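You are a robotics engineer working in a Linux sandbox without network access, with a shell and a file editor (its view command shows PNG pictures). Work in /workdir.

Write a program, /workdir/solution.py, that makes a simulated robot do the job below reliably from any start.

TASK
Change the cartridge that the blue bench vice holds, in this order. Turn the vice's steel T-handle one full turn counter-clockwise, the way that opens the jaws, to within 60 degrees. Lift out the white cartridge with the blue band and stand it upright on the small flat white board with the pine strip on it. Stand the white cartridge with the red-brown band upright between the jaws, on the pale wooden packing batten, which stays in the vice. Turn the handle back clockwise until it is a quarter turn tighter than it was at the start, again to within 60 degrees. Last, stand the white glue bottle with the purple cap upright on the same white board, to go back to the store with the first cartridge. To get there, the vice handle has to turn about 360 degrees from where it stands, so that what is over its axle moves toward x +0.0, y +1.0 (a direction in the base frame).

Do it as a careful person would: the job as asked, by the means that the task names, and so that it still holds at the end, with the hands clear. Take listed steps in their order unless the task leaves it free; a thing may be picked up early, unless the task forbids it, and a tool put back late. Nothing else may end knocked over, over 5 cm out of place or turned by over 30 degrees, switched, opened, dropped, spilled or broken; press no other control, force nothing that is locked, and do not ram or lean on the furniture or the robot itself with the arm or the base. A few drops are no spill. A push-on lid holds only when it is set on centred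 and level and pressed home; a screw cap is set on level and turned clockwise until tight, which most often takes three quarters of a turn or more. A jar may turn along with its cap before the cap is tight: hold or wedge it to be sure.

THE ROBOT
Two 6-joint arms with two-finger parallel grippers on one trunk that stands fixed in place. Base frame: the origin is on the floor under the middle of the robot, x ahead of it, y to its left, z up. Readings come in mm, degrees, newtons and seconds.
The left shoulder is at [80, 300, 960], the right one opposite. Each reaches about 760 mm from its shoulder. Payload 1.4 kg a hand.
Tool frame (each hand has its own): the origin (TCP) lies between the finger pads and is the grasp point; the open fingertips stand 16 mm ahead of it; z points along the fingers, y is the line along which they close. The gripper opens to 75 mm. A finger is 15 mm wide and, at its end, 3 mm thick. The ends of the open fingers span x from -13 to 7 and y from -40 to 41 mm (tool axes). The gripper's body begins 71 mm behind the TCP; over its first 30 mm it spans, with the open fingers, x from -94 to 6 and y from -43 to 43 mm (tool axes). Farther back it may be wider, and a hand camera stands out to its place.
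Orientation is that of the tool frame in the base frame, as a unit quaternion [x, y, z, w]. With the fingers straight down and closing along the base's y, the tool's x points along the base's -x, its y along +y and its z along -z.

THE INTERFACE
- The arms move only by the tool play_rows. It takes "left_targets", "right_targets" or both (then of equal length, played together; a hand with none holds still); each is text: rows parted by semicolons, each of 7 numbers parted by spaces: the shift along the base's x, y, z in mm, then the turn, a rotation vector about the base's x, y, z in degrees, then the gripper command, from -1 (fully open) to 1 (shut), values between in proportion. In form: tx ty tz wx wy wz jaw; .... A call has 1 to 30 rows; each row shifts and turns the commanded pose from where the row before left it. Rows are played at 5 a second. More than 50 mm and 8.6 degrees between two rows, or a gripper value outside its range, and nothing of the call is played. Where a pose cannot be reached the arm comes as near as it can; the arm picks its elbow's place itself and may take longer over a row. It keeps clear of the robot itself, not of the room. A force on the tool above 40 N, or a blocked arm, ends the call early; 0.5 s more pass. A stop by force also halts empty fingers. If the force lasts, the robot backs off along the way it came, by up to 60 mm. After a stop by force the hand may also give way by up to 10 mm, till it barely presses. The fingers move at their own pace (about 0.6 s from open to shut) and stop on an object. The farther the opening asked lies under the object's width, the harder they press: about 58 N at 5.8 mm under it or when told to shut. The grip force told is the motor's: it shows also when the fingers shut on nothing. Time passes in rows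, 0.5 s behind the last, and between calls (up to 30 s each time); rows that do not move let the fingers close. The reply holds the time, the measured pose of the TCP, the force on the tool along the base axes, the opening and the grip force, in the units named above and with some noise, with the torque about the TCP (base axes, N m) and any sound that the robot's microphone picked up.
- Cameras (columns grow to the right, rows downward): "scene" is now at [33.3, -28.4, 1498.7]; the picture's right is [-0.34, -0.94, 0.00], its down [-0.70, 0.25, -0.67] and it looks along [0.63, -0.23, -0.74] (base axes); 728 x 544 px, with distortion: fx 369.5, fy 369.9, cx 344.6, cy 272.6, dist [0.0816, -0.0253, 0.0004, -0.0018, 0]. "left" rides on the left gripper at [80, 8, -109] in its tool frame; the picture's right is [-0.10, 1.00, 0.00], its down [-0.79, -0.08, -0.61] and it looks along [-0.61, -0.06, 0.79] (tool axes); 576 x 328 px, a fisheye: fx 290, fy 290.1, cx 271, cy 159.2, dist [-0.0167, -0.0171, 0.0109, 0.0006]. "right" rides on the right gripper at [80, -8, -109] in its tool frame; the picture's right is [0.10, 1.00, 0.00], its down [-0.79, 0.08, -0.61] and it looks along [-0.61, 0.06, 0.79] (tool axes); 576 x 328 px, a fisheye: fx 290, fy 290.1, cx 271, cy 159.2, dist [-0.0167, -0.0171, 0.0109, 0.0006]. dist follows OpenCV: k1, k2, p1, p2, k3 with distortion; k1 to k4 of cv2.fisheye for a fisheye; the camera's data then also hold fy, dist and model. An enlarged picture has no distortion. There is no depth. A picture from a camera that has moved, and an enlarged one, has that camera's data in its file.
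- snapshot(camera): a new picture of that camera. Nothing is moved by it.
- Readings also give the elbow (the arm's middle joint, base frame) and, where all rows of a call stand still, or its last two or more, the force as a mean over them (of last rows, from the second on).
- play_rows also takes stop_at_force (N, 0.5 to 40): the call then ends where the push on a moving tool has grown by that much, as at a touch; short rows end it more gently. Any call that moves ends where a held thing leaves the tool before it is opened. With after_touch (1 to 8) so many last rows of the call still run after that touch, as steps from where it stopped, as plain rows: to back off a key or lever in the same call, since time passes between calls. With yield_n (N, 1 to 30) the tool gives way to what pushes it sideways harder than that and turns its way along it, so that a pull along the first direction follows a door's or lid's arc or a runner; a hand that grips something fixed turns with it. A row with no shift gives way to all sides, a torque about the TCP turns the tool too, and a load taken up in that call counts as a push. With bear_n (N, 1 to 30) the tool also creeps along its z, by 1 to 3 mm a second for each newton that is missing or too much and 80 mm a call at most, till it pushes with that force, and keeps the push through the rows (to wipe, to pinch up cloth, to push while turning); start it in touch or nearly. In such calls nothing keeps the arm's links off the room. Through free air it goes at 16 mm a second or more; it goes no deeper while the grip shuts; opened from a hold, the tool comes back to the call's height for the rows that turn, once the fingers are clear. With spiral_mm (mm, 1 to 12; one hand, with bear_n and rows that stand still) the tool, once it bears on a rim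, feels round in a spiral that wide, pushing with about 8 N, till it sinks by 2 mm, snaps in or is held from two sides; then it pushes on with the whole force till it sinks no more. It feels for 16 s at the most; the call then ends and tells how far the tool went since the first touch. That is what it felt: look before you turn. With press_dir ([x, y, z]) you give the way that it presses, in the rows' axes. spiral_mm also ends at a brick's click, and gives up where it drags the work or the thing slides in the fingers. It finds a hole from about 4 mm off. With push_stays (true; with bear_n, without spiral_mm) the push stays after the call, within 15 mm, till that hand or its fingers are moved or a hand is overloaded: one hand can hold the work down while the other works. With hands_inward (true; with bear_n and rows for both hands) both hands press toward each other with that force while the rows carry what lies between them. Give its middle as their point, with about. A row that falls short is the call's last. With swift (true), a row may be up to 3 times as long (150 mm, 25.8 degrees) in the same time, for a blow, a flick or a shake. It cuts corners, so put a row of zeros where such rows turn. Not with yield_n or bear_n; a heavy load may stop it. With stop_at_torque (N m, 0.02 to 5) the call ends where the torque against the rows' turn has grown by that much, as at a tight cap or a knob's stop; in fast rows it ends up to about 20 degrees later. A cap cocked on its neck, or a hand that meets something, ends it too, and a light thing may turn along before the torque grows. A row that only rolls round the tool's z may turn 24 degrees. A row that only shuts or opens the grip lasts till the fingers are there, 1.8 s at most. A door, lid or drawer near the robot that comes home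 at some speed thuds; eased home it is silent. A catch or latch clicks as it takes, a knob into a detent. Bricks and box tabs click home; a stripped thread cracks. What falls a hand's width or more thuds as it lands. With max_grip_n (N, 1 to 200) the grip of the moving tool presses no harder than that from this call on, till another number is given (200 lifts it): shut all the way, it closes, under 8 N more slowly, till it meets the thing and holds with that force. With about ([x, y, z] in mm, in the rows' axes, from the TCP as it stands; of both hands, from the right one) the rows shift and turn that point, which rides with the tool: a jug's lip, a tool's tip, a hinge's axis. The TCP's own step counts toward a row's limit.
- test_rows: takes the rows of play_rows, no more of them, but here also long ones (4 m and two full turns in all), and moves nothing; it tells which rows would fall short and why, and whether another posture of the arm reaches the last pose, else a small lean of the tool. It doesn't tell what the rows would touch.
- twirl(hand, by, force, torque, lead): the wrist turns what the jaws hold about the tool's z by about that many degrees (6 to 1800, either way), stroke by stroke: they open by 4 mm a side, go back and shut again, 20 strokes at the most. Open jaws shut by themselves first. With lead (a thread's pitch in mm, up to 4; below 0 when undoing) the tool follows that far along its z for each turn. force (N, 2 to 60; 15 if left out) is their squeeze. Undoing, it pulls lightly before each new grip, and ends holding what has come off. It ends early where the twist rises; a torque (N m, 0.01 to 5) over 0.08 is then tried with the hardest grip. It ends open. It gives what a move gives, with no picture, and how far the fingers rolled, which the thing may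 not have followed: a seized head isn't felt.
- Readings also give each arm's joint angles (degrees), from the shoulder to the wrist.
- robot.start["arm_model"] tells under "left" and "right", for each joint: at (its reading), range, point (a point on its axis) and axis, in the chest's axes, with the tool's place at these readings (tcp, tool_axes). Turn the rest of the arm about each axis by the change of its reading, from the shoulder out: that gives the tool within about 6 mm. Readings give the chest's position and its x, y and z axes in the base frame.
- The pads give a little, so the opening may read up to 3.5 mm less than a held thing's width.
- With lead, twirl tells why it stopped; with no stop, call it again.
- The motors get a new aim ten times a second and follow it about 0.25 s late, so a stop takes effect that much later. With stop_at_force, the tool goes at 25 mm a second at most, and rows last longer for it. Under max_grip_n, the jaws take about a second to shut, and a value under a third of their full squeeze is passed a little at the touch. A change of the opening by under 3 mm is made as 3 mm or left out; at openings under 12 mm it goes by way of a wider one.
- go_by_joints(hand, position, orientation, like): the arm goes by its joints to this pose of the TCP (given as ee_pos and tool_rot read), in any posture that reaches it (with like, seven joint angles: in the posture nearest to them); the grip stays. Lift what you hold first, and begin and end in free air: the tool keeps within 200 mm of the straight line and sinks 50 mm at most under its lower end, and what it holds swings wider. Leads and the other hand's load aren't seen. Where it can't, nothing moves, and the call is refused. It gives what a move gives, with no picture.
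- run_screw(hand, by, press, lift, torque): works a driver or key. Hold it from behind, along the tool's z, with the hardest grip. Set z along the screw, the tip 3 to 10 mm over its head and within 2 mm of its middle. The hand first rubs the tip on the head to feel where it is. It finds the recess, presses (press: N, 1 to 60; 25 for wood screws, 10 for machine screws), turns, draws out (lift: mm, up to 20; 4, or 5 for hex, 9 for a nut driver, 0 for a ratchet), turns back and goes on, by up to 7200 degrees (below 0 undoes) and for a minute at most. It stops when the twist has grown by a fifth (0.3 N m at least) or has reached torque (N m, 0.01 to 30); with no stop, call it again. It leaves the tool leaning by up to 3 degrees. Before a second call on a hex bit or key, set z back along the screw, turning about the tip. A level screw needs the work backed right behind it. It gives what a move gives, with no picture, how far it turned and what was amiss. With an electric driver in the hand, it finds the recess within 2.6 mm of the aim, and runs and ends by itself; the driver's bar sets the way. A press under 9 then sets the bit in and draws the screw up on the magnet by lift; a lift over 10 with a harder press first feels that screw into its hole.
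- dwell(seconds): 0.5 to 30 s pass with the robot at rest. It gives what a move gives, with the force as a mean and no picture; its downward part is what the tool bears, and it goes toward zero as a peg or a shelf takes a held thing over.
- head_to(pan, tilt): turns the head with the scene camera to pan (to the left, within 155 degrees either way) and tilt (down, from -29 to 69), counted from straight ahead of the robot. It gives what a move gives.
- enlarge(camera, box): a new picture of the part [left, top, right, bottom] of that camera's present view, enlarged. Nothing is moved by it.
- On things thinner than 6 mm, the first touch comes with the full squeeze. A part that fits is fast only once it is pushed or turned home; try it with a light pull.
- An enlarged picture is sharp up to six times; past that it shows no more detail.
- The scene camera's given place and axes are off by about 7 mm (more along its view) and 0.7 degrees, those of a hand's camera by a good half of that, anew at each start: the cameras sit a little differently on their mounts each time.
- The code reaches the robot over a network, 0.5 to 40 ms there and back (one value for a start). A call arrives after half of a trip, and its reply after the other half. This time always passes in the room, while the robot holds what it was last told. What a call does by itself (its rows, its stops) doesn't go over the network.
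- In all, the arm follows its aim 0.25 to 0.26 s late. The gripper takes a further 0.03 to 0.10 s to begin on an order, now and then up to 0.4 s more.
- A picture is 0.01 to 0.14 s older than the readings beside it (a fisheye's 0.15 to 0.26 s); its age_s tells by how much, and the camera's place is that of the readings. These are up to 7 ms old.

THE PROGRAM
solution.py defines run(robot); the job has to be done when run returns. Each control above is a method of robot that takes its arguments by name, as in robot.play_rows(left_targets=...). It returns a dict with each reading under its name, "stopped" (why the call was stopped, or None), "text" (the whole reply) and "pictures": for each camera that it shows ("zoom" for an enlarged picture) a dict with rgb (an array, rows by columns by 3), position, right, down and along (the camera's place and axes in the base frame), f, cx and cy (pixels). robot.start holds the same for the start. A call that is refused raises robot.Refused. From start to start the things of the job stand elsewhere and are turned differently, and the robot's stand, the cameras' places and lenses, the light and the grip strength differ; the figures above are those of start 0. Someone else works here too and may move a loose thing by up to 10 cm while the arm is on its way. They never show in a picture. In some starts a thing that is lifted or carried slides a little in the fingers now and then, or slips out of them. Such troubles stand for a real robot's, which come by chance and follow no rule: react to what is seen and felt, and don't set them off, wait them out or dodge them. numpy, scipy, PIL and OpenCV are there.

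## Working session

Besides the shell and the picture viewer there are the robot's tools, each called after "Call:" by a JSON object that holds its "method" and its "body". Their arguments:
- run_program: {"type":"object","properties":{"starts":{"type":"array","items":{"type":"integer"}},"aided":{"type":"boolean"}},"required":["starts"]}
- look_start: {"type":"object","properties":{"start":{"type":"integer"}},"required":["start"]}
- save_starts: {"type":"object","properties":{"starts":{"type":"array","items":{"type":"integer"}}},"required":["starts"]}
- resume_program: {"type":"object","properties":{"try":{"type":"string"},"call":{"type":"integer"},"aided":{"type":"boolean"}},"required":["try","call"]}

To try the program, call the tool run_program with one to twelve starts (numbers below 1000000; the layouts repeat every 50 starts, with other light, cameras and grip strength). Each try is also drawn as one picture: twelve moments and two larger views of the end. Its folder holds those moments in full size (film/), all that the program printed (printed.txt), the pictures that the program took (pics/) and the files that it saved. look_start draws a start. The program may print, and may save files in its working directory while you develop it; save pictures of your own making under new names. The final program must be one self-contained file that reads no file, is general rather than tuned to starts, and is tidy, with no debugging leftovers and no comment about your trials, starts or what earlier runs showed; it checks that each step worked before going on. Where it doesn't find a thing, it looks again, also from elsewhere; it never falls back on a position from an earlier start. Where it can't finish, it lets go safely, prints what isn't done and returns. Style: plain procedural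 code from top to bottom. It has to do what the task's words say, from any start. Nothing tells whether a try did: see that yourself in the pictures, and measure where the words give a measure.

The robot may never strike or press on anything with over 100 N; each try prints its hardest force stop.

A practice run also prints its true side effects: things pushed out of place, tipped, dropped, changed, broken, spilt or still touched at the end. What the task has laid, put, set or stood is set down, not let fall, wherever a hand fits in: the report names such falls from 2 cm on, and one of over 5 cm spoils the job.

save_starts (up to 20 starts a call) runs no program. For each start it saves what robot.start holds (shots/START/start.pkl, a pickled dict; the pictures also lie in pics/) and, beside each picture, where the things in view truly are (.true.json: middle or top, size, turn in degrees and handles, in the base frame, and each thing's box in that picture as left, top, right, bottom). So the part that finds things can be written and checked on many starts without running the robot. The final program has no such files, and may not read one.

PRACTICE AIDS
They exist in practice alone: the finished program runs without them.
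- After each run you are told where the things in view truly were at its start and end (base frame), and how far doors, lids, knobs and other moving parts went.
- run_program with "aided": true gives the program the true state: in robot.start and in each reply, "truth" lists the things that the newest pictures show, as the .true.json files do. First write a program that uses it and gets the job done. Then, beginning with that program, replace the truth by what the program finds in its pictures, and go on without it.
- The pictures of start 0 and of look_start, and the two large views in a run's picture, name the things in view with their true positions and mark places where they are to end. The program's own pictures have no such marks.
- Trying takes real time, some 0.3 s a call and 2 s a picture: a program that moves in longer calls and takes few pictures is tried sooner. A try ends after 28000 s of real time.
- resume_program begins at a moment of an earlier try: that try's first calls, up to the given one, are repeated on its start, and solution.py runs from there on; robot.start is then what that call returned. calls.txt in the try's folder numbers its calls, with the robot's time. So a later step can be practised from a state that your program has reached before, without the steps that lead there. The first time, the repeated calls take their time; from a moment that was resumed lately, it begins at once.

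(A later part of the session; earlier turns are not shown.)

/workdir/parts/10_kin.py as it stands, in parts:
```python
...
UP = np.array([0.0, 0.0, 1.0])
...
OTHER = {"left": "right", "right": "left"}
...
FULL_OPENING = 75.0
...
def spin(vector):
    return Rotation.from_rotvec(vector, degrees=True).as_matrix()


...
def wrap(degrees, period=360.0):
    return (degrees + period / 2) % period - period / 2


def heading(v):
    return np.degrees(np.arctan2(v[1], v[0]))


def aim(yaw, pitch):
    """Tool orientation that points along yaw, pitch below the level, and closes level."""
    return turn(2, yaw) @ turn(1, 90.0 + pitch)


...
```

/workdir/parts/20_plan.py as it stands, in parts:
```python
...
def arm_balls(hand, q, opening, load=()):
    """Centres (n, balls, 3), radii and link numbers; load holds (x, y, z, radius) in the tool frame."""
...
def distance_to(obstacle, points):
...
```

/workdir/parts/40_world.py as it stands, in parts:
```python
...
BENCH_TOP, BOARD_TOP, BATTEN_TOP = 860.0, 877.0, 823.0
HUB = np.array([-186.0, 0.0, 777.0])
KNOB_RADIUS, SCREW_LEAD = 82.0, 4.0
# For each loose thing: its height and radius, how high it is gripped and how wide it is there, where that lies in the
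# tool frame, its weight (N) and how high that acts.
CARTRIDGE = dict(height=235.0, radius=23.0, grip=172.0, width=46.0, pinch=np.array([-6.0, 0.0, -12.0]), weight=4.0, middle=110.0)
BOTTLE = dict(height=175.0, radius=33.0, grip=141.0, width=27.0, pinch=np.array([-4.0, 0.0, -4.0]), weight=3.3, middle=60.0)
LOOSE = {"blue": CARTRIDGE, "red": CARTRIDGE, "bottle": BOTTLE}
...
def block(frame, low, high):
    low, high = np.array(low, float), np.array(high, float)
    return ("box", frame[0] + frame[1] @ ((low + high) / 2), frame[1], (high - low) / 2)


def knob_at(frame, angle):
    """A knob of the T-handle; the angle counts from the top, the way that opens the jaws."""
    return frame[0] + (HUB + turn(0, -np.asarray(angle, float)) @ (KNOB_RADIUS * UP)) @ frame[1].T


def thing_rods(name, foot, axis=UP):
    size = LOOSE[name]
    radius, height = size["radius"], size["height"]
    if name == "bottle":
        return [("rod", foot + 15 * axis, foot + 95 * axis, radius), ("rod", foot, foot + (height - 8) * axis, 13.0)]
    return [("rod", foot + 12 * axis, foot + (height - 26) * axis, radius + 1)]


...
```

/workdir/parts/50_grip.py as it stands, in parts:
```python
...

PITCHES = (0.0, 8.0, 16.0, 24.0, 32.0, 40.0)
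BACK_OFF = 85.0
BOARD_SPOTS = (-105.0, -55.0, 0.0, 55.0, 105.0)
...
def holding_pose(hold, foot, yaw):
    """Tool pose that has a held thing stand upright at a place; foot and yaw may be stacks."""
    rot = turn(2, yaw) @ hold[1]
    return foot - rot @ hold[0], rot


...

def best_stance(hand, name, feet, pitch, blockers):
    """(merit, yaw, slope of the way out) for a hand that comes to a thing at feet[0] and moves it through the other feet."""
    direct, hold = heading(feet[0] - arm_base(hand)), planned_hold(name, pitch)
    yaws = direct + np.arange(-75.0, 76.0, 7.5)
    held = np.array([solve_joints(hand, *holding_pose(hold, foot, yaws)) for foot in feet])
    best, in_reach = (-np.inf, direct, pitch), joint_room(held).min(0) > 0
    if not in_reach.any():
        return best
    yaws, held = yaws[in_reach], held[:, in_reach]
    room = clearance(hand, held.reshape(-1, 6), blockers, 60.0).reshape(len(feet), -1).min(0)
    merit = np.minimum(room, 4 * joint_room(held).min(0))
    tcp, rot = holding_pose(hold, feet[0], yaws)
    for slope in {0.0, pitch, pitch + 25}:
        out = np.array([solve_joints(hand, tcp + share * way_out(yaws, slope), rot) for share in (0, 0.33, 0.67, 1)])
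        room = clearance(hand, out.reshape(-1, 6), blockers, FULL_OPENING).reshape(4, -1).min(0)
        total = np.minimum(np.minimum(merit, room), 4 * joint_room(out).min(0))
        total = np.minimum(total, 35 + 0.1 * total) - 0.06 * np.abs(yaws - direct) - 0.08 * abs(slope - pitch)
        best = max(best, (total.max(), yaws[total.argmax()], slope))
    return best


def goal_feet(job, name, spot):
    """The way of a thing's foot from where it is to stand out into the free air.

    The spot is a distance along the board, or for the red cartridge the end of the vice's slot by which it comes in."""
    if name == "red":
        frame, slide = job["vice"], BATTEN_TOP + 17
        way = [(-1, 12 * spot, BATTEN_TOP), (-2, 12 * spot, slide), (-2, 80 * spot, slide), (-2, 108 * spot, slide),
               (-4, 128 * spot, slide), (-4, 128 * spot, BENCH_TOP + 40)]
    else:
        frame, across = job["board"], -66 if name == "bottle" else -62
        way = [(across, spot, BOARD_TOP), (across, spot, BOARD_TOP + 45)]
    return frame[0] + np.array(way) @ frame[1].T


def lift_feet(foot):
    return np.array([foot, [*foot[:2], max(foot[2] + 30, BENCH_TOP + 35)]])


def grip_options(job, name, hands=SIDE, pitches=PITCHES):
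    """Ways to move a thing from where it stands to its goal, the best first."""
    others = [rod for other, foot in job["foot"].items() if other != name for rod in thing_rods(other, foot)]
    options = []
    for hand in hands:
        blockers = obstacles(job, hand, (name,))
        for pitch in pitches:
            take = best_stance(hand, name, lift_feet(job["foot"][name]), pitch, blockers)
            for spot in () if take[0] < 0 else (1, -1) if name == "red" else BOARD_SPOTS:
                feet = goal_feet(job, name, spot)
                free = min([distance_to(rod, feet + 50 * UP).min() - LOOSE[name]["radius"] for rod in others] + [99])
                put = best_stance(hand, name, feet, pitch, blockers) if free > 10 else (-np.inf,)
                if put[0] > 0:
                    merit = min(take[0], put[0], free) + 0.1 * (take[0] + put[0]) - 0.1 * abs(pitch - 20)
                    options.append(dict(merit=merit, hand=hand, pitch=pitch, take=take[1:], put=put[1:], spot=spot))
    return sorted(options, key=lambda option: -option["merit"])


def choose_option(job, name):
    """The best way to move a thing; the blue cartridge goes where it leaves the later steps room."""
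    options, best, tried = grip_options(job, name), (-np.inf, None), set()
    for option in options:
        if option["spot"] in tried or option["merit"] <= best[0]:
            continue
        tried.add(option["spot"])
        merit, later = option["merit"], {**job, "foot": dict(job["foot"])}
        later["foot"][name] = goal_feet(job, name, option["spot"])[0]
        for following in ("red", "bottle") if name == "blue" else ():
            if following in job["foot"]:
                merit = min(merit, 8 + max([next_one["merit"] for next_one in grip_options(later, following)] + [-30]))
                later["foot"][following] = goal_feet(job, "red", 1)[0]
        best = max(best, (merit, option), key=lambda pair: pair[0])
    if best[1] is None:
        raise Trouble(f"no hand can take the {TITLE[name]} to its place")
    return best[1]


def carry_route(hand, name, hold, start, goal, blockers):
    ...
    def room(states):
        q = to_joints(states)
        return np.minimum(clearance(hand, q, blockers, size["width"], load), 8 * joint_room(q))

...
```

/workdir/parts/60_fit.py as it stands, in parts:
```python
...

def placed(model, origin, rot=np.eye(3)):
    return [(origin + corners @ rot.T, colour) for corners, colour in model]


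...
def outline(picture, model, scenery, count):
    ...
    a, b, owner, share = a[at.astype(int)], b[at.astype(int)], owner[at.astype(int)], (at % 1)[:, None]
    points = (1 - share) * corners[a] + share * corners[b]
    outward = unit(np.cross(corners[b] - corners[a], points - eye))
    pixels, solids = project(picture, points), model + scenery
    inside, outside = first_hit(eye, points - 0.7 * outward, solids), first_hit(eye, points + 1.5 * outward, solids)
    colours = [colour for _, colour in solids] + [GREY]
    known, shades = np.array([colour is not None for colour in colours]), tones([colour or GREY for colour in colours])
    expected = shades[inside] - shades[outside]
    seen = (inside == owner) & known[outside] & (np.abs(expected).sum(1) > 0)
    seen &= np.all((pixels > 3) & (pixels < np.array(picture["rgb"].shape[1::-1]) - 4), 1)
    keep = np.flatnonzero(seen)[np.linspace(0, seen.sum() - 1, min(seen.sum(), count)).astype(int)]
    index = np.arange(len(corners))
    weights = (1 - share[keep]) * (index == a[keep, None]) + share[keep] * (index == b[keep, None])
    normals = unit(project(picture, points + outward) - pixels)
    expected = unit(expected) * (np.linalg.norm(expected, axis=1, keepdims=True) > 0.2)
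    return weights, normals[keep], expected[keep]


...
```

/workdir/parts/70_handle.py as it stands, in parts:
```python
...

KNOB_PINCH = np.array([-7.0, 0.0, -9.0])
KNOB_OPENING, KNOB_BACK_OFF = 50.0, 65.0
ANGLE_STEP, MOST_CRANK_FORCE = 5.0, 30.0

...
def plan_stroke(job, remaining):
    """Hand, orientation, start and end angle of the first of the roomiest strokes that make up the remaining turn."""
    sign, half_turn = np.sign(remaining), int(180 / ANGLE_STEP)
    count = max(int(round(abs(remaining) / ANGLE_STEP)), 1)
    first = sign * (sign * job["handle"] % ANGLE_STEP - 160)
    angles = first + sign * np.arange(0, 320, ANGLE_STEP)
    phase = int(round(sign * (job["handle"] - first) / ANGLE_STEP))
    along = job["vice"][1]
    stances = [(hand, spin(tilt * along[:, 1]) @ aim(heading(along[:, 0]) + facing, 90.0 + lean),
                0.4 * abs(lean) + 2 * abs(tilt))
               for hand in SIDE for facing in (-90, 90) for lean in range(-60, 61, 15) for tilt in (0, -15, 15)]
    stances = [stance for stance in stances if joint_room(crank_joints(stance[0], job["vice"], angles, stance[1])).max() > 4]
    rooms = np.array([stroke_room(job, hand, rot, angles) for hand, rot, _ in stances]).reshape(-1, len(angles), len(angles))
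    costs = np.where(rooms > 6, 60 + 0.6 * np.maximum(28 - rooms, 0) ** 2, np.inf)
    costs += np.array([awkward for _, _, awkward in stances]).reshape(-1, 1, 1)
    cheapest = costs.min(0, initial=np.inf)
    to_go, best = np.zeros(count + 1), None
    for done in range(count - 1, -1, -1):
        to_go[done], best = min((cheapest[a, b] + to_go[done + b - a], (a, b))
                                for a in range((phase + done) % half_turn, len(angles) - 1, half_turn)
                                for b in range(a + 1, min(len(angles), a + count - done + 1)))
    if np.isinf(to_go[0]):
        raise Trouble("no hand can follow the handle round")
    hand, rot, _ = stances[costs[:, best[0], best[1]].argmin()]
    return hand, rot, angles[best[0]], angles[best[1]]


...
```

```bash
cd /workdir && python3 - <<'E'
s=open('parts/60_fit.py').read()
s=s.replace('''    seen = (inside == owner) & known[outside] & (np.abs(expected).sum(1) > 0)
''','''    seen = (inside == owner) & known[outside] & (expected.any(1) | (outside >= len(model)))
''')
s=s.replace('''def placed(model''','''def hiding(model):
    return [(corners, None) for corners, _ in model]


def placed(model''')
open('parts/60_fit.py','w').write(s)

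s=open('parts/40_world.py').read()
s=s.replace('''# For each loose thing: its height and radius, how high it is gripped and how wide it is there, where that lies in the
# tool frame, its weight (N) and how high that acts.
''','''# For each loose thing: its height and radius, how high it is gripped, its least and greatest width there, where that
# lies in the tool frame, the pitches at which the hand can take it, its weight (N) and how high that acts.
''')
a=s.index('CARTRIDGE = ');b=s.index('LOOSE = ')
s=s[:a]+'''CARTRIDGE = dict(height=235.0, radius=24.0, grip=172.0, widths=(45.0, 48.0), pinch=np.array([-6.0, 0.0, -12.0]),
                 pitches=(0.0, 8.0, 16.0, 24.0, 32.0, 40.0), weight=4.0, middle=110.0)
BOTTLE = dict(height=175.0, radius=33.0, grip=76.0, widths=(41.0, 68.0), pinch=np.array([-6.0, 0.0, 0.0]),
              pitches=(16.0, 22.0, 28.0, 34.0), weight=3.3, middle=60.0)
'''+s[b:]
a=s.index('def thing_rods');
s=s[:a]+'''def thing_rods(name, foot):
    radius, height = LOOSE[name]["radius"], LOOSE[name]["height"]
    if name == "bottle":
        return [("rod", foot + 15 * UP, foot + 95 * UP, radius), ("rod", foot, foot + (height - 8) * UP, 13.0)]
    return [("rod", foot + 12 * UP, foot + (height - 26) * UP, radius)]


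def obstacles(job, hand, without=(), offset=np.zeros(3)):
    """All that a hand has to keep off; the offset is how far things seem shifted by its readings."""
    vice, board = [(origin + offset, rot) for origin, rot in (job["vice"], job["board"])]
    found = [block(vice, (38, -380, 0), (2000, 700, BENCH_TOP)),
             block(vice, (-118, -90, 750), (-54, 90, 806)),
             block(vice, (-58, -90, 760), (38, 90, BENCH_TOP)),
             block(vice, (-27, -130, 760), (38, 130, BATTEN_TOP)),
             block(board, (-100, -150, 0), (100, 150, BOARD_TOP)),
             block(board, (-22, -110, 0), (22, 110, BOARD_TOP + 18)),
             block(board, (-100, -360, 0), (300, -150, 970)),
             block(board, (120, -500, 0), (1500, 500, 1060))]
    if "handle" not in without:
        found.append(("rod", knob_at(vice, job["handle"]), knob_at(vice, job["handle"] + 180), 14.0))
        found.append(("rod", vice[0] + vice[1] @ HUB, vice[0] + HUB[2] * UP, 14.0))
    for name, foot in job["foot"].items():
        if name not in without:
            found += thing_rods(name, foot + offset)
    centres, radii, _ = arm_balls(OTHER[hand], PARKED[OTHER[hand]], FULL_OPENING)
    return found + [("rod", centres[0, a], centres[0, b], 55.0) for a, b in ((0, 2), (3, 7), (7, 12))]


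PARKED = {hand: np.array([108.0 * SIDE[hand], 12.0, 85.0, 45.0, 0.0, 0.0]) for hand in SIDE}
'''
open('parts/40_world.py','w').write(s)

s=open('parts/50_grip.py').read()
s=s.replace('PITCHES = (0.0, 8.0, 16.0, 24.0, 32.0, 40.0)\n','')
s=s.replace('''def best_stance(hand, name, feet, pitch, blockers):
    """(merit, yaw, slope of the way out) for a hand that comes to a thing at feet[0] and moves it through the other feet."""
''','''def best_stance(hand, name, feet, pitch, blockers, wanted_yaw, askew_cost):
    """(merit, yaw, slope of the way out) for a hand that comes to a thing at feet[0] and moves it through the other feet.

    It costs merit to point across the wanted yaw, or to carry with the arm almost stretched."""
''')
s=s.replace('''    tcp, rot = holding_pose(hold, feet[0], yaws)
''','''    cost = askew_cost * np.minimum(np.abs(wrap(yaws - wanted_yaw, 180)) / 45, 1) ** 2 + 0.06 * np.abs(yaws - direct)
    cost += 0.5 * np.maximum(62 - held[..., 2].min(0), 0)
    tcp, rot = holding_pose(hold, feet[0], yaws)
''')
s=s.replace("total = np.minimum(total, 35 + 0.1 * total) - 0.06 * np.abs(yaws - direct) - 0.08 * abs(slope - pitch)\n        best = max(best, (total.max(), yaws[total.argmax()], slope))",
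"total = np.where(total > 4, np.minimum(total, 35 + 0.1 * total) - cost - 0.08 * abs(slope - pitch), -np.inf)\n        best = max(best, (total.max(), yaws[total.argmax()], slope))")
a=s.index('def grip_options');b=s.index('def choose_option')
s=s[:a]+'''def grip_options(job, name):
    """Ways to move a thing from where it stands to its goal, the best first."""
    others = [rod for other, foot in job["foot"].items() if other != name for rod in thing_rods(other, foot)]
    askew_cost, along_strip = 18.0 * (name == "bottle"), heading(job["board"][1][:, 1])
    options = []
    for hand in SIDE:
        blockers = obstacles(job, hand, (name,))
        for pitch in LOOSE[name]["pitches"]:
            take = best_stance(hand, name, lift_feet(job["foot"][name]), pitch, blockers, job["bottle yaw"], askew_cost)
            for spot in () if np.isinf(take[0]) else (1, -1) if name == "red" else BOARD_SPOTS:
                feet = goal_feet(job, name, spot)
                free = min([distance_to(rod, feet + 50 * UP).min() - LOOSE[name]["radius"] for rod in others] + [99])
                put = best_stance(hand, name, feet, pitch, blockers, along_strip, askew_cost / 4) if free > 10 else (-np.inf,)
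                if np.isfinite(put[0]):
                    merit = min(take[0], put[0], free) + 0.1 * (take[0] + put[0]) - 0.1 * abs(pitch - 20)
                    options.append(dict(merit=merit, hand=hand, pitch=pitch, take=take[1:], put=put[1:], spot=spot))
    return sorted(options, key=lambda option: -option["merit"])


'''+s[b:]
s=s.replace('[-30]','[-60]').replace('size["width"], load','size["widths"][1], load')
s=s.replace('across = job["board"], -66 if name == "bottle" else -62','across = job["board"], -66 if name == "bottle" else -62')
open('parts/50_grip.py','w').write(s)

s=open('parts/70_handle.py').read()
s=s.replace('KNOB_PINCH = np.array([-7.0, 0.0, -9.0])','KNOB_PINCH = np.array([-7.0, 0.0, -4.0])').replace('5.0, 30.0','5.0, 24.0')
s=s.replace('''    along = job["vice"][1]
    stances = [(hand, spin(tilt * along[:, 1]) @ aim(heading(along[:, 0]) + facing, 90.0 + lean),
                0.4 * abs(lean) + 2 * abs(tilt))
               for hand in SIDE for facing in (-90, 90) for lean in range(-60, 61, 15) for tilt in (0, -15, 15)]
''','''    stances = [(hand, aim(heading(job["vice"][1][:, 0]) + facing, 90.0 + lean), 0.4 * abs(lean))
               for hand in SIDE for facing in (-90, 90) for lean in range(-70, 71, 10)]
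''')
open('parts/70_handle.py','w').write(s)
E
cat dev/t6.py dev/t7.py
```

```text
from lib import *
import time
exec(open('dev/truthjob.py').read())
for s in eval(sys.argv[1]):
    T={}
    for c in ['scene','right','left']:
        for t in json.load(open(f'shots/{s}/pics/000_{c}.true.json'))['things']: T[t['name']]=t
    job={};fill_from_truth(job,T);t0=time.time();out=f'{s:2d}'
    for name in ('blue','red','bottle'):
        try: o=choose_option(job,name)
        except Trouble as e: out+=str(e);break
        h=o['hand'];feet=goal_feet(job,name,o['spot'])
        legs=carry_route(h,name,planned_hold(name,o['pitch']),np.r_[lift_feet(job['foot'][name])[-1],o['take'][0]],np.r_[feet[-1],o['put'][0]],obstacles(job,h,(name,)))
        out+=f" | {name} {o['merit']:3.0f} {h[0]} p{o['pitch']:2.0f} y{o['take'][0]:4.0f},{o['put'][0]:4.0f} s{o['spot']:4.0f} n{len(legs) if legs else None}"
        job['foot'][name]=feet[0]
    print(out,'%.1f'%(time.time()-t0),flush=True)
from lib import *
import time
exec(open('dev/truthjob.py').read())
def truth(s):
    T={}
    for c in ['scene','right','left']:
        for t in json.load(open(f'shots/{s}/pics/000_{c}.true.json'))['things']: T[t['name']]=t
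    return T
seen=set()
for s in range(30):
    job={};fill_from_truth(job,truth(s));key=tuple(job['vice'][0].round())
    if key in seen: continue
    seen.add(key);t0=time.time();out=f'{s:2d} {job["vice"][0][:2]}'
    for target in (360,-90):
        while abs(target-job['handle'])>10:
            h,rot,a,b=plan_stroke(job,target-job['handle']);job['handle']+=b-a
            ang=np.arange(min(a,b),max(a,b)+1,5.);room=stroke_room(job,h,rot,ang)[0,-1]
            z=rot[:,2]@job['vice'][1];x=rot[:,0]@job['vice'][1]
            out+=f"\n    {h[0]} f{np.sign(x[1]):+.0f} lean{np.degrees(np.arcsin(-z[1])):4.0f} tilt{np.degrees(np.arcsin(z[0])):4.0f} {a:.0f}..{b:.0f} room {room:.0f}"
    print(out,'%.1f'%(time.time()-t0))
```

```bash
cd /workdir; ls; ls parts dev; wc -l parts/*; cat parts/10_kin.py parts/20_plan.py
```

```text
dev
parts
pics
runs
shots
solution.py
start0
v
dev:
P4.pkl
base.py
build.sh
cam.py
cam_part.py
e1.py
e2.py
e3.py
e4.py
e5.py
handfit0.pkl
handfit1.pkl
k0.py
kin.py
lib.py
mont.py
mounts.pkl
runs.py
s1.py
s2.py
s3.py
s4.py
shape.py
sight.pkl
t1.py
t10.py
t11.py
t12.py
t2.py
t3.py
t4.py
t5.py
t6.py
t7.py
t8.py
t9.py
tags.py
truthjob.py
v1.py
v10.py
v11.py
v12.py
v13.py
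v14.py
v15.py
v2.py
v3.py
v4.py
v5.py
v6.py
v7.py
v8.py
v9.py

parts:
10_kin.py
20_plan.py
30_move.py
40_world.py
50_grip.py
60_fit.py
62_models.py
70_handle.py
80_steps.py
  118 parts/10_kin.py
  100 parts/20_plan.py
  127 parts/30_move.py
   57 parts/40_world.py
  129 parts/50_grip.py
  147 parts/60_fit.py
   52 parts/62_models.py
   83 parts/70_handle.py
  163 parts/80_steps.py
  976 total
import cv2
import numpy as np
from scipy.spatial import ConvexHull
from scipy.sparse.csgraph import dijkstra
from scipy.spatial.transform import Rotation

UP = np.array([0.0, 0.0, 1.0])


class Trouble(Exception):
    """A step can't be finished."""


# ---------------------------------------------------------------- arm geometry
# Joint vectors are (base yaw, shoulder, elbow, wrist pitch, wrist yaw, roll) in degrees,
# with the same signs for both arms. Lengths are in mm.

SIDE = {"left": 1, "right": -1}
OTHER = {"left": "right", "right": "left"}
UPPER_ARM, WRIST_LINK = 264.0, 74.0
FOREARM = np.array([-60.0, 0.0, 245.0])
HAND = np.array([44.0, 0.0, 166.3])
JOINT_LOW = np.array([-145.0, -88.0, 22.0, -88.0, -88.0, -118.0])
JOINT_HIGH = np.array([145.0, 118.0, 175.0, 88.0, 88.0, 118.0])
JOINT_SPRING = np.radians([80.0, 80.0, 80.0, 10.0, 10.0, 10.0])  # N m a degree
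FULL_OPENING = 75.0


def turn(axis, degrees):
    """Rotation matrix (or a stack of them) about axis 0, 1 or 2."""
    a = np.radians(degrees)
    i, j = (axis + 1) % 3, (axis + 2) % 3
    rot = np.zeros(np.shape(a) + (3, 3))
    rot[..., axis, axis] = 1
    rot[..., i, i] = rot[..., j, j] = np.cos(a)
    rot[..., j, i] = np.sin(a)
    rot[..., i, j] = -np.sin(a)
    return rot


def spin(vector):
    return Rotation.from_rotvec(vector, degrees=True).as_matrix()


def spin_between(a, b):
    """Rotation vector in degrees that takes orientation a to b."""
    return Rotation.from_matrix(b @ np.swapaxes(a, -1, -2)).as_rotvec(degrees=True)


def unit(v):
    return v / np.maximum(np.linalg.norm(v, axis=-1, keepdims=True), 1e-9)


def wrap(degrees, period=360.0):
    return (degrees + period / 2) % period - period / 2


def heading(v):
    return np.degrees(np.arctan2(v[1], v[0]))


def aim(yaw, pitch):
    """Tool orientation that points along yaw, pitch below the level, and closes level."""
    return turn(2, yaw) @ turn(1, 90.0 + pitch)


def arm_base(hand):
    return np.array([60.0, 300.0 * SIDE[hand], 960.0])


def link_frames(hand, q):
    """(origin, rotation) of upper arm, forearm, wrist and tool, for one or many joint vectors."""
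    q = np.asarray(q, float)
    base = turn(2, q[..., 0])
    shoulder = arm_base(hand) + 20.0 * base[..., 0]
    upper = base @ turn(1, q[..., 1])
    elbow = shoulder + UPPER_ARM * upper[..., 2]
    fore = upper @ turn(1, q[..., 2])
    wrist = elbow + fore @ FOREARM
    link = fore @ turn(1, q[..., 3])
    tool = link @ turn(0, -q[..., 4]) @ turn(2, q[..., 5])
    tcp = wrist + WRIST_LINK * link[..., 2] + tool @ HAND
    return [(shoulder, upper), (elbow, fore), (wrist, link), (tcp, tool)]


def solve_joints(hand, tcp, rot):
    """Joint vectors for one or many tool poses; nan where the pose is out of reach."""
    d = tcp - rot @ HAND - arm_base(hand)
    yaw = np.degrees(np.arctan2(d[..., 1], d[..., 0]))
    m = turn(2, -yaw) @ rot
    side = np.degrees(np.arcsin(np.clip(m[..., 1, 2], -1, 1)))
    tip = np.degrees(np.arctan2(m[..., 0, 2], m[..., 2, 2]))
    rest = turn(0, side) @ turn(1, -tip) @ m
    roll = np.degrees(np.arctan2(rest[..., 1, 0], rest[..., 0, 0]))
    out = np.hypot(d[..., 0], d[..., 1]) - 20.0 - WRIST_LINK * np.sin(np.radians(tip))
    rise = d[..., 2] - WRIST_LINK * np.cos(np.radians(tip))
    fore = np.linalg.norm(FOREARM)
    c = (out ** 2 + rise ** 2 - UPPER_ARM ** 2 - fore ** 2) / (2 * UPPER_ARM * fore)
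    bend = np.arccos(np.where(np.abs(c) < 1, c, np.nan))
    elbow = np.degrees(bend + np.arctan2(-FOREARM[0], FOREARM[2]))
    shoulder = np.degrees(np.arctan2(out, rise) - np.arctan2(fore * np.sin(bend), UPPER_ARM + fore * np.cos(bend)))
    return np.stack([yaw, shoulder, elbow, wrap(tip - shoulder - elbow), side, roll], -1)


def joint_room(q):
    """Degrees left to the nearest joint limit; negative when out of reach."""
    return np.nan_to_num(np.minimum(q - JOINT_LOW, JOINT_HIGH - q), nan=-90.0).min(-1)


def joint_lead(hand, q, point, force):
    """Degrees by which the soft joints must be sent ahead to exert a force (N) at a point of the tool."""
    (shoulder, upper), (elbow, _), (wrist, link), (tcp, tool) = link_frames(hand, q)
    centre, across = tcp - tool @ HAND, upper[..., 1]
    axles = [(arm_base(hand), UP), (shoulder, across), (elbow, across), (wrist, across),
             (centre, -link[..., 0]), (centre, tool[..., 2])]
    torques = [np.sum(axis * np.cross(tcp + tool @ point - on_axle, force), -1) for on_axle, axis in axles]
    return np.stack(torques, -1) / 1000 / JOINT_SPRING


# ---------------------------------------------------------------- clearance and paths
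# An obstacle is ("box", middle, rotation, half sizes) or ("rod", end, other end, radius).

# The arm as balls: (link, x, y, z, radius) in the frames of link_frames.
ARM_BALLS = [(0, 0, 0, 120, 45), (0, 0, 0, 190, 45), (0, 0, 0, 264, 55),
             (1, -45, 0, 40, 50), (1, -60, 0, 100, 38), (1, -60, 0, 150, 35), (1, -60, 0, 200, 35), (1, -60, 0, 245, 42),
             (2, -55, 0, 35, 35), (2, -62, 0, 74, 42), (2, 0, 0, 35, 36), (2, 0, 0, 74, 36),
             (3, -44, 0, -135, 32), (3, -44, 0, -105, 32), (3, -80, 0, -100, 24),
             (3, -74, 26, -84, 22), (3, -74, -26, -84, 22), (3, -44, 26, -84, 20), (3, -44, -26, -84, 20),
             (3, -12, 26, -82, 20), (3, -12, -26, -82, 20),
             (3, 5, 0, -125, 12), (3, 30, 0, -123, 12), (3, 55, 0, -121, 12), (3, 86, 0, -117, 24)]
# One finger as balls: (x, distance outside its pad, z, radius).
FINGER_BALLS = [(-3, 2, 9, 8), (-6, 4, -8, 11), (-3, 8, -30, 12), (-27, 7, -28, 12),
                (0, 12, -52, 14), (-28, 12, -58, 15), (-55, 12, -58, 15), (-78, 12, -62, 15)]
OWN_BODY = [("box", np.array([45.0, 0.0, 428.0]), np.eye(3), np.array([115.0, 435.0, 428.0])),
            ("rod", np.array([0.0, 0.0, 850.0]), np.array([0.0, 0.0, 1520.0]), 60.0)]


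def arm_balls(hand, q, opening, load=()):
    """Centres (n, balls, 3), radii and link numbers; load holds (x, y, z, radius) in the tool frame."""
    fingers = [(3, x, side * (opening / 2 + y), z, r) for x, y, z, r in FINGER_BALLS for side in (1, -1)]
    table = np.array(ARM_BALLS + fingers + [(3, *ball) for ball in load], float)
    frames = link_frames(hand, np.atleast_2d(q))
    centres = [origin[:, None] + table[table[:, 0] == k, 1:4] @ np.swapaxes(rot, 1, 2)
               for k, (origin, rot) in enumerate(frames)]
    return np.concatenate(centres, 1), table[:, 4], table[:, 0]


def distance_to(obstacle, points):
    kind, a, b, size = obstacle
    if kind == "box":
        over = np.abs((points - a) @ b) - size
        return np.linalg.norm(np.maximum(over, 0), axis=-1) + np.minimum(over.max(-1), 0)
    along = np.clip(np.sum((points - a) * (b - a), -1) / np.sum((b - a) ** 2, -1), 0, 1)
    return np.linalg.norm(points - a - along[..., None] * (b - a), axis=-1) - size


def clearance(hand, q, obstacles, opening, load=()):
    """Least distance between the arm and the obstacles or its own body, for each joint vector."""
    q = np.atleast_2d(q)
    centres, radii, links = arm_balls(hand, np.nan_to_num(q), opening, load)
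    least = np.where(joint_room(q) > 0, 200.0, -200.0)
    for obstacle in list(obstacles) + OWN_BODY:
        least = np.minimum(least, (distance_to(obstacle, centres) - radii).min(1))
    tool, tool_radii = centres[:, links == 3], radii[links == 3]
    foot = ("rod", arm_base(hand) - 100 * UP, arm_base(hand) + 10 * UP, 52.0)
    least = np.minimum(least, (distance_to(foot, tool) - tool_radii).min(1))
    for k in range(3):
        least = np.minimum(least, (np.linalg.norm(tool - centres[:, k:k + 1], axis=-1) - tool_radii - radii[k]).min(1))
    return least


def blend(a, b, step):
    """Evenly spaced vectors from a to b, at most step apart in each part."""
    return np.linspace(a, b, int(np.ceil(np.max(np.abs(b - a) / step))) + 2)


def find_route(start, goal, samples, step, room, margin):
    """Corners of a short route over sample states, on which room(states) stays above the margin.

    Near its two ends the route needs no more room than the ends themselves have."""
    end_room = room(np.array([start, goal])) - 2.0
    nodes = np.vstack([start, goal, samples[room(samples) > margin + 5]])
    lengths = np.linalg.norm((nodes[:, None] - nodes[None]) / step, axis=-1) + 8.0
    clear = set()
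    for _ in range(1500):
        before = dijkstra(lengths, indices=1, return_predecessors=True)[1]
        if before[0] < 0:
            break
        route = [0]
        while route[-1] != 1:
            route.append(before[route[-1]])
        for a, b in zip(route, route[1:]):
            if (a, b) not in clear:
                states = blend(nodes[a], nodes[b], step)
                away = np.linalg.norm((states[:, None] - nodes[None, :2]) / step, axis=-1)
                need = np.minimum(margin, (end_room + 1.5 * np.maximum(away - 2, 0)).min(1))
                if np.any(room(states) < need):
                    lengths[a, b] = lengths[b, a] = 0
                    break
                clear.add((a, b))
        else:
            return nodes[route]
    return None


def joint_route(hand, start, goal, obstacles, opening):
    """Legs of joint vectors that take the empty hand from start to goal, or None."""
    step = np.array([1.2, 1.2, 1.5, 2.5, 3.0, 4.0])
    rng = np.random.default_rng(1)
    for margin, spread in ((35.0, 1.0), (22.0, 1.5), (12.0, 2.0)):
        samples = start + rng.uniform(0, 1, (260, 1)).round(0) * (goal - start) * rng.uniform(0.4, 1, (260, 1))
        samples += rng.normal(size=(260, 6)) * rng.uniform(0.2, spread, (260, 1)) * [18, 22, 22, 22, 15, 15]
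        samples = np.clip(samples, JOINT_LOW + 5, JOINT_HIGH - 5)
        corners = find_route(start, goal, samples, step, lambda q: clearance(hand, q, obstacles, opening), margin)
        if corners is not None:
            return [blend(a, b, step) for a, b in zip(corners, corners[1:])]
    return None
```

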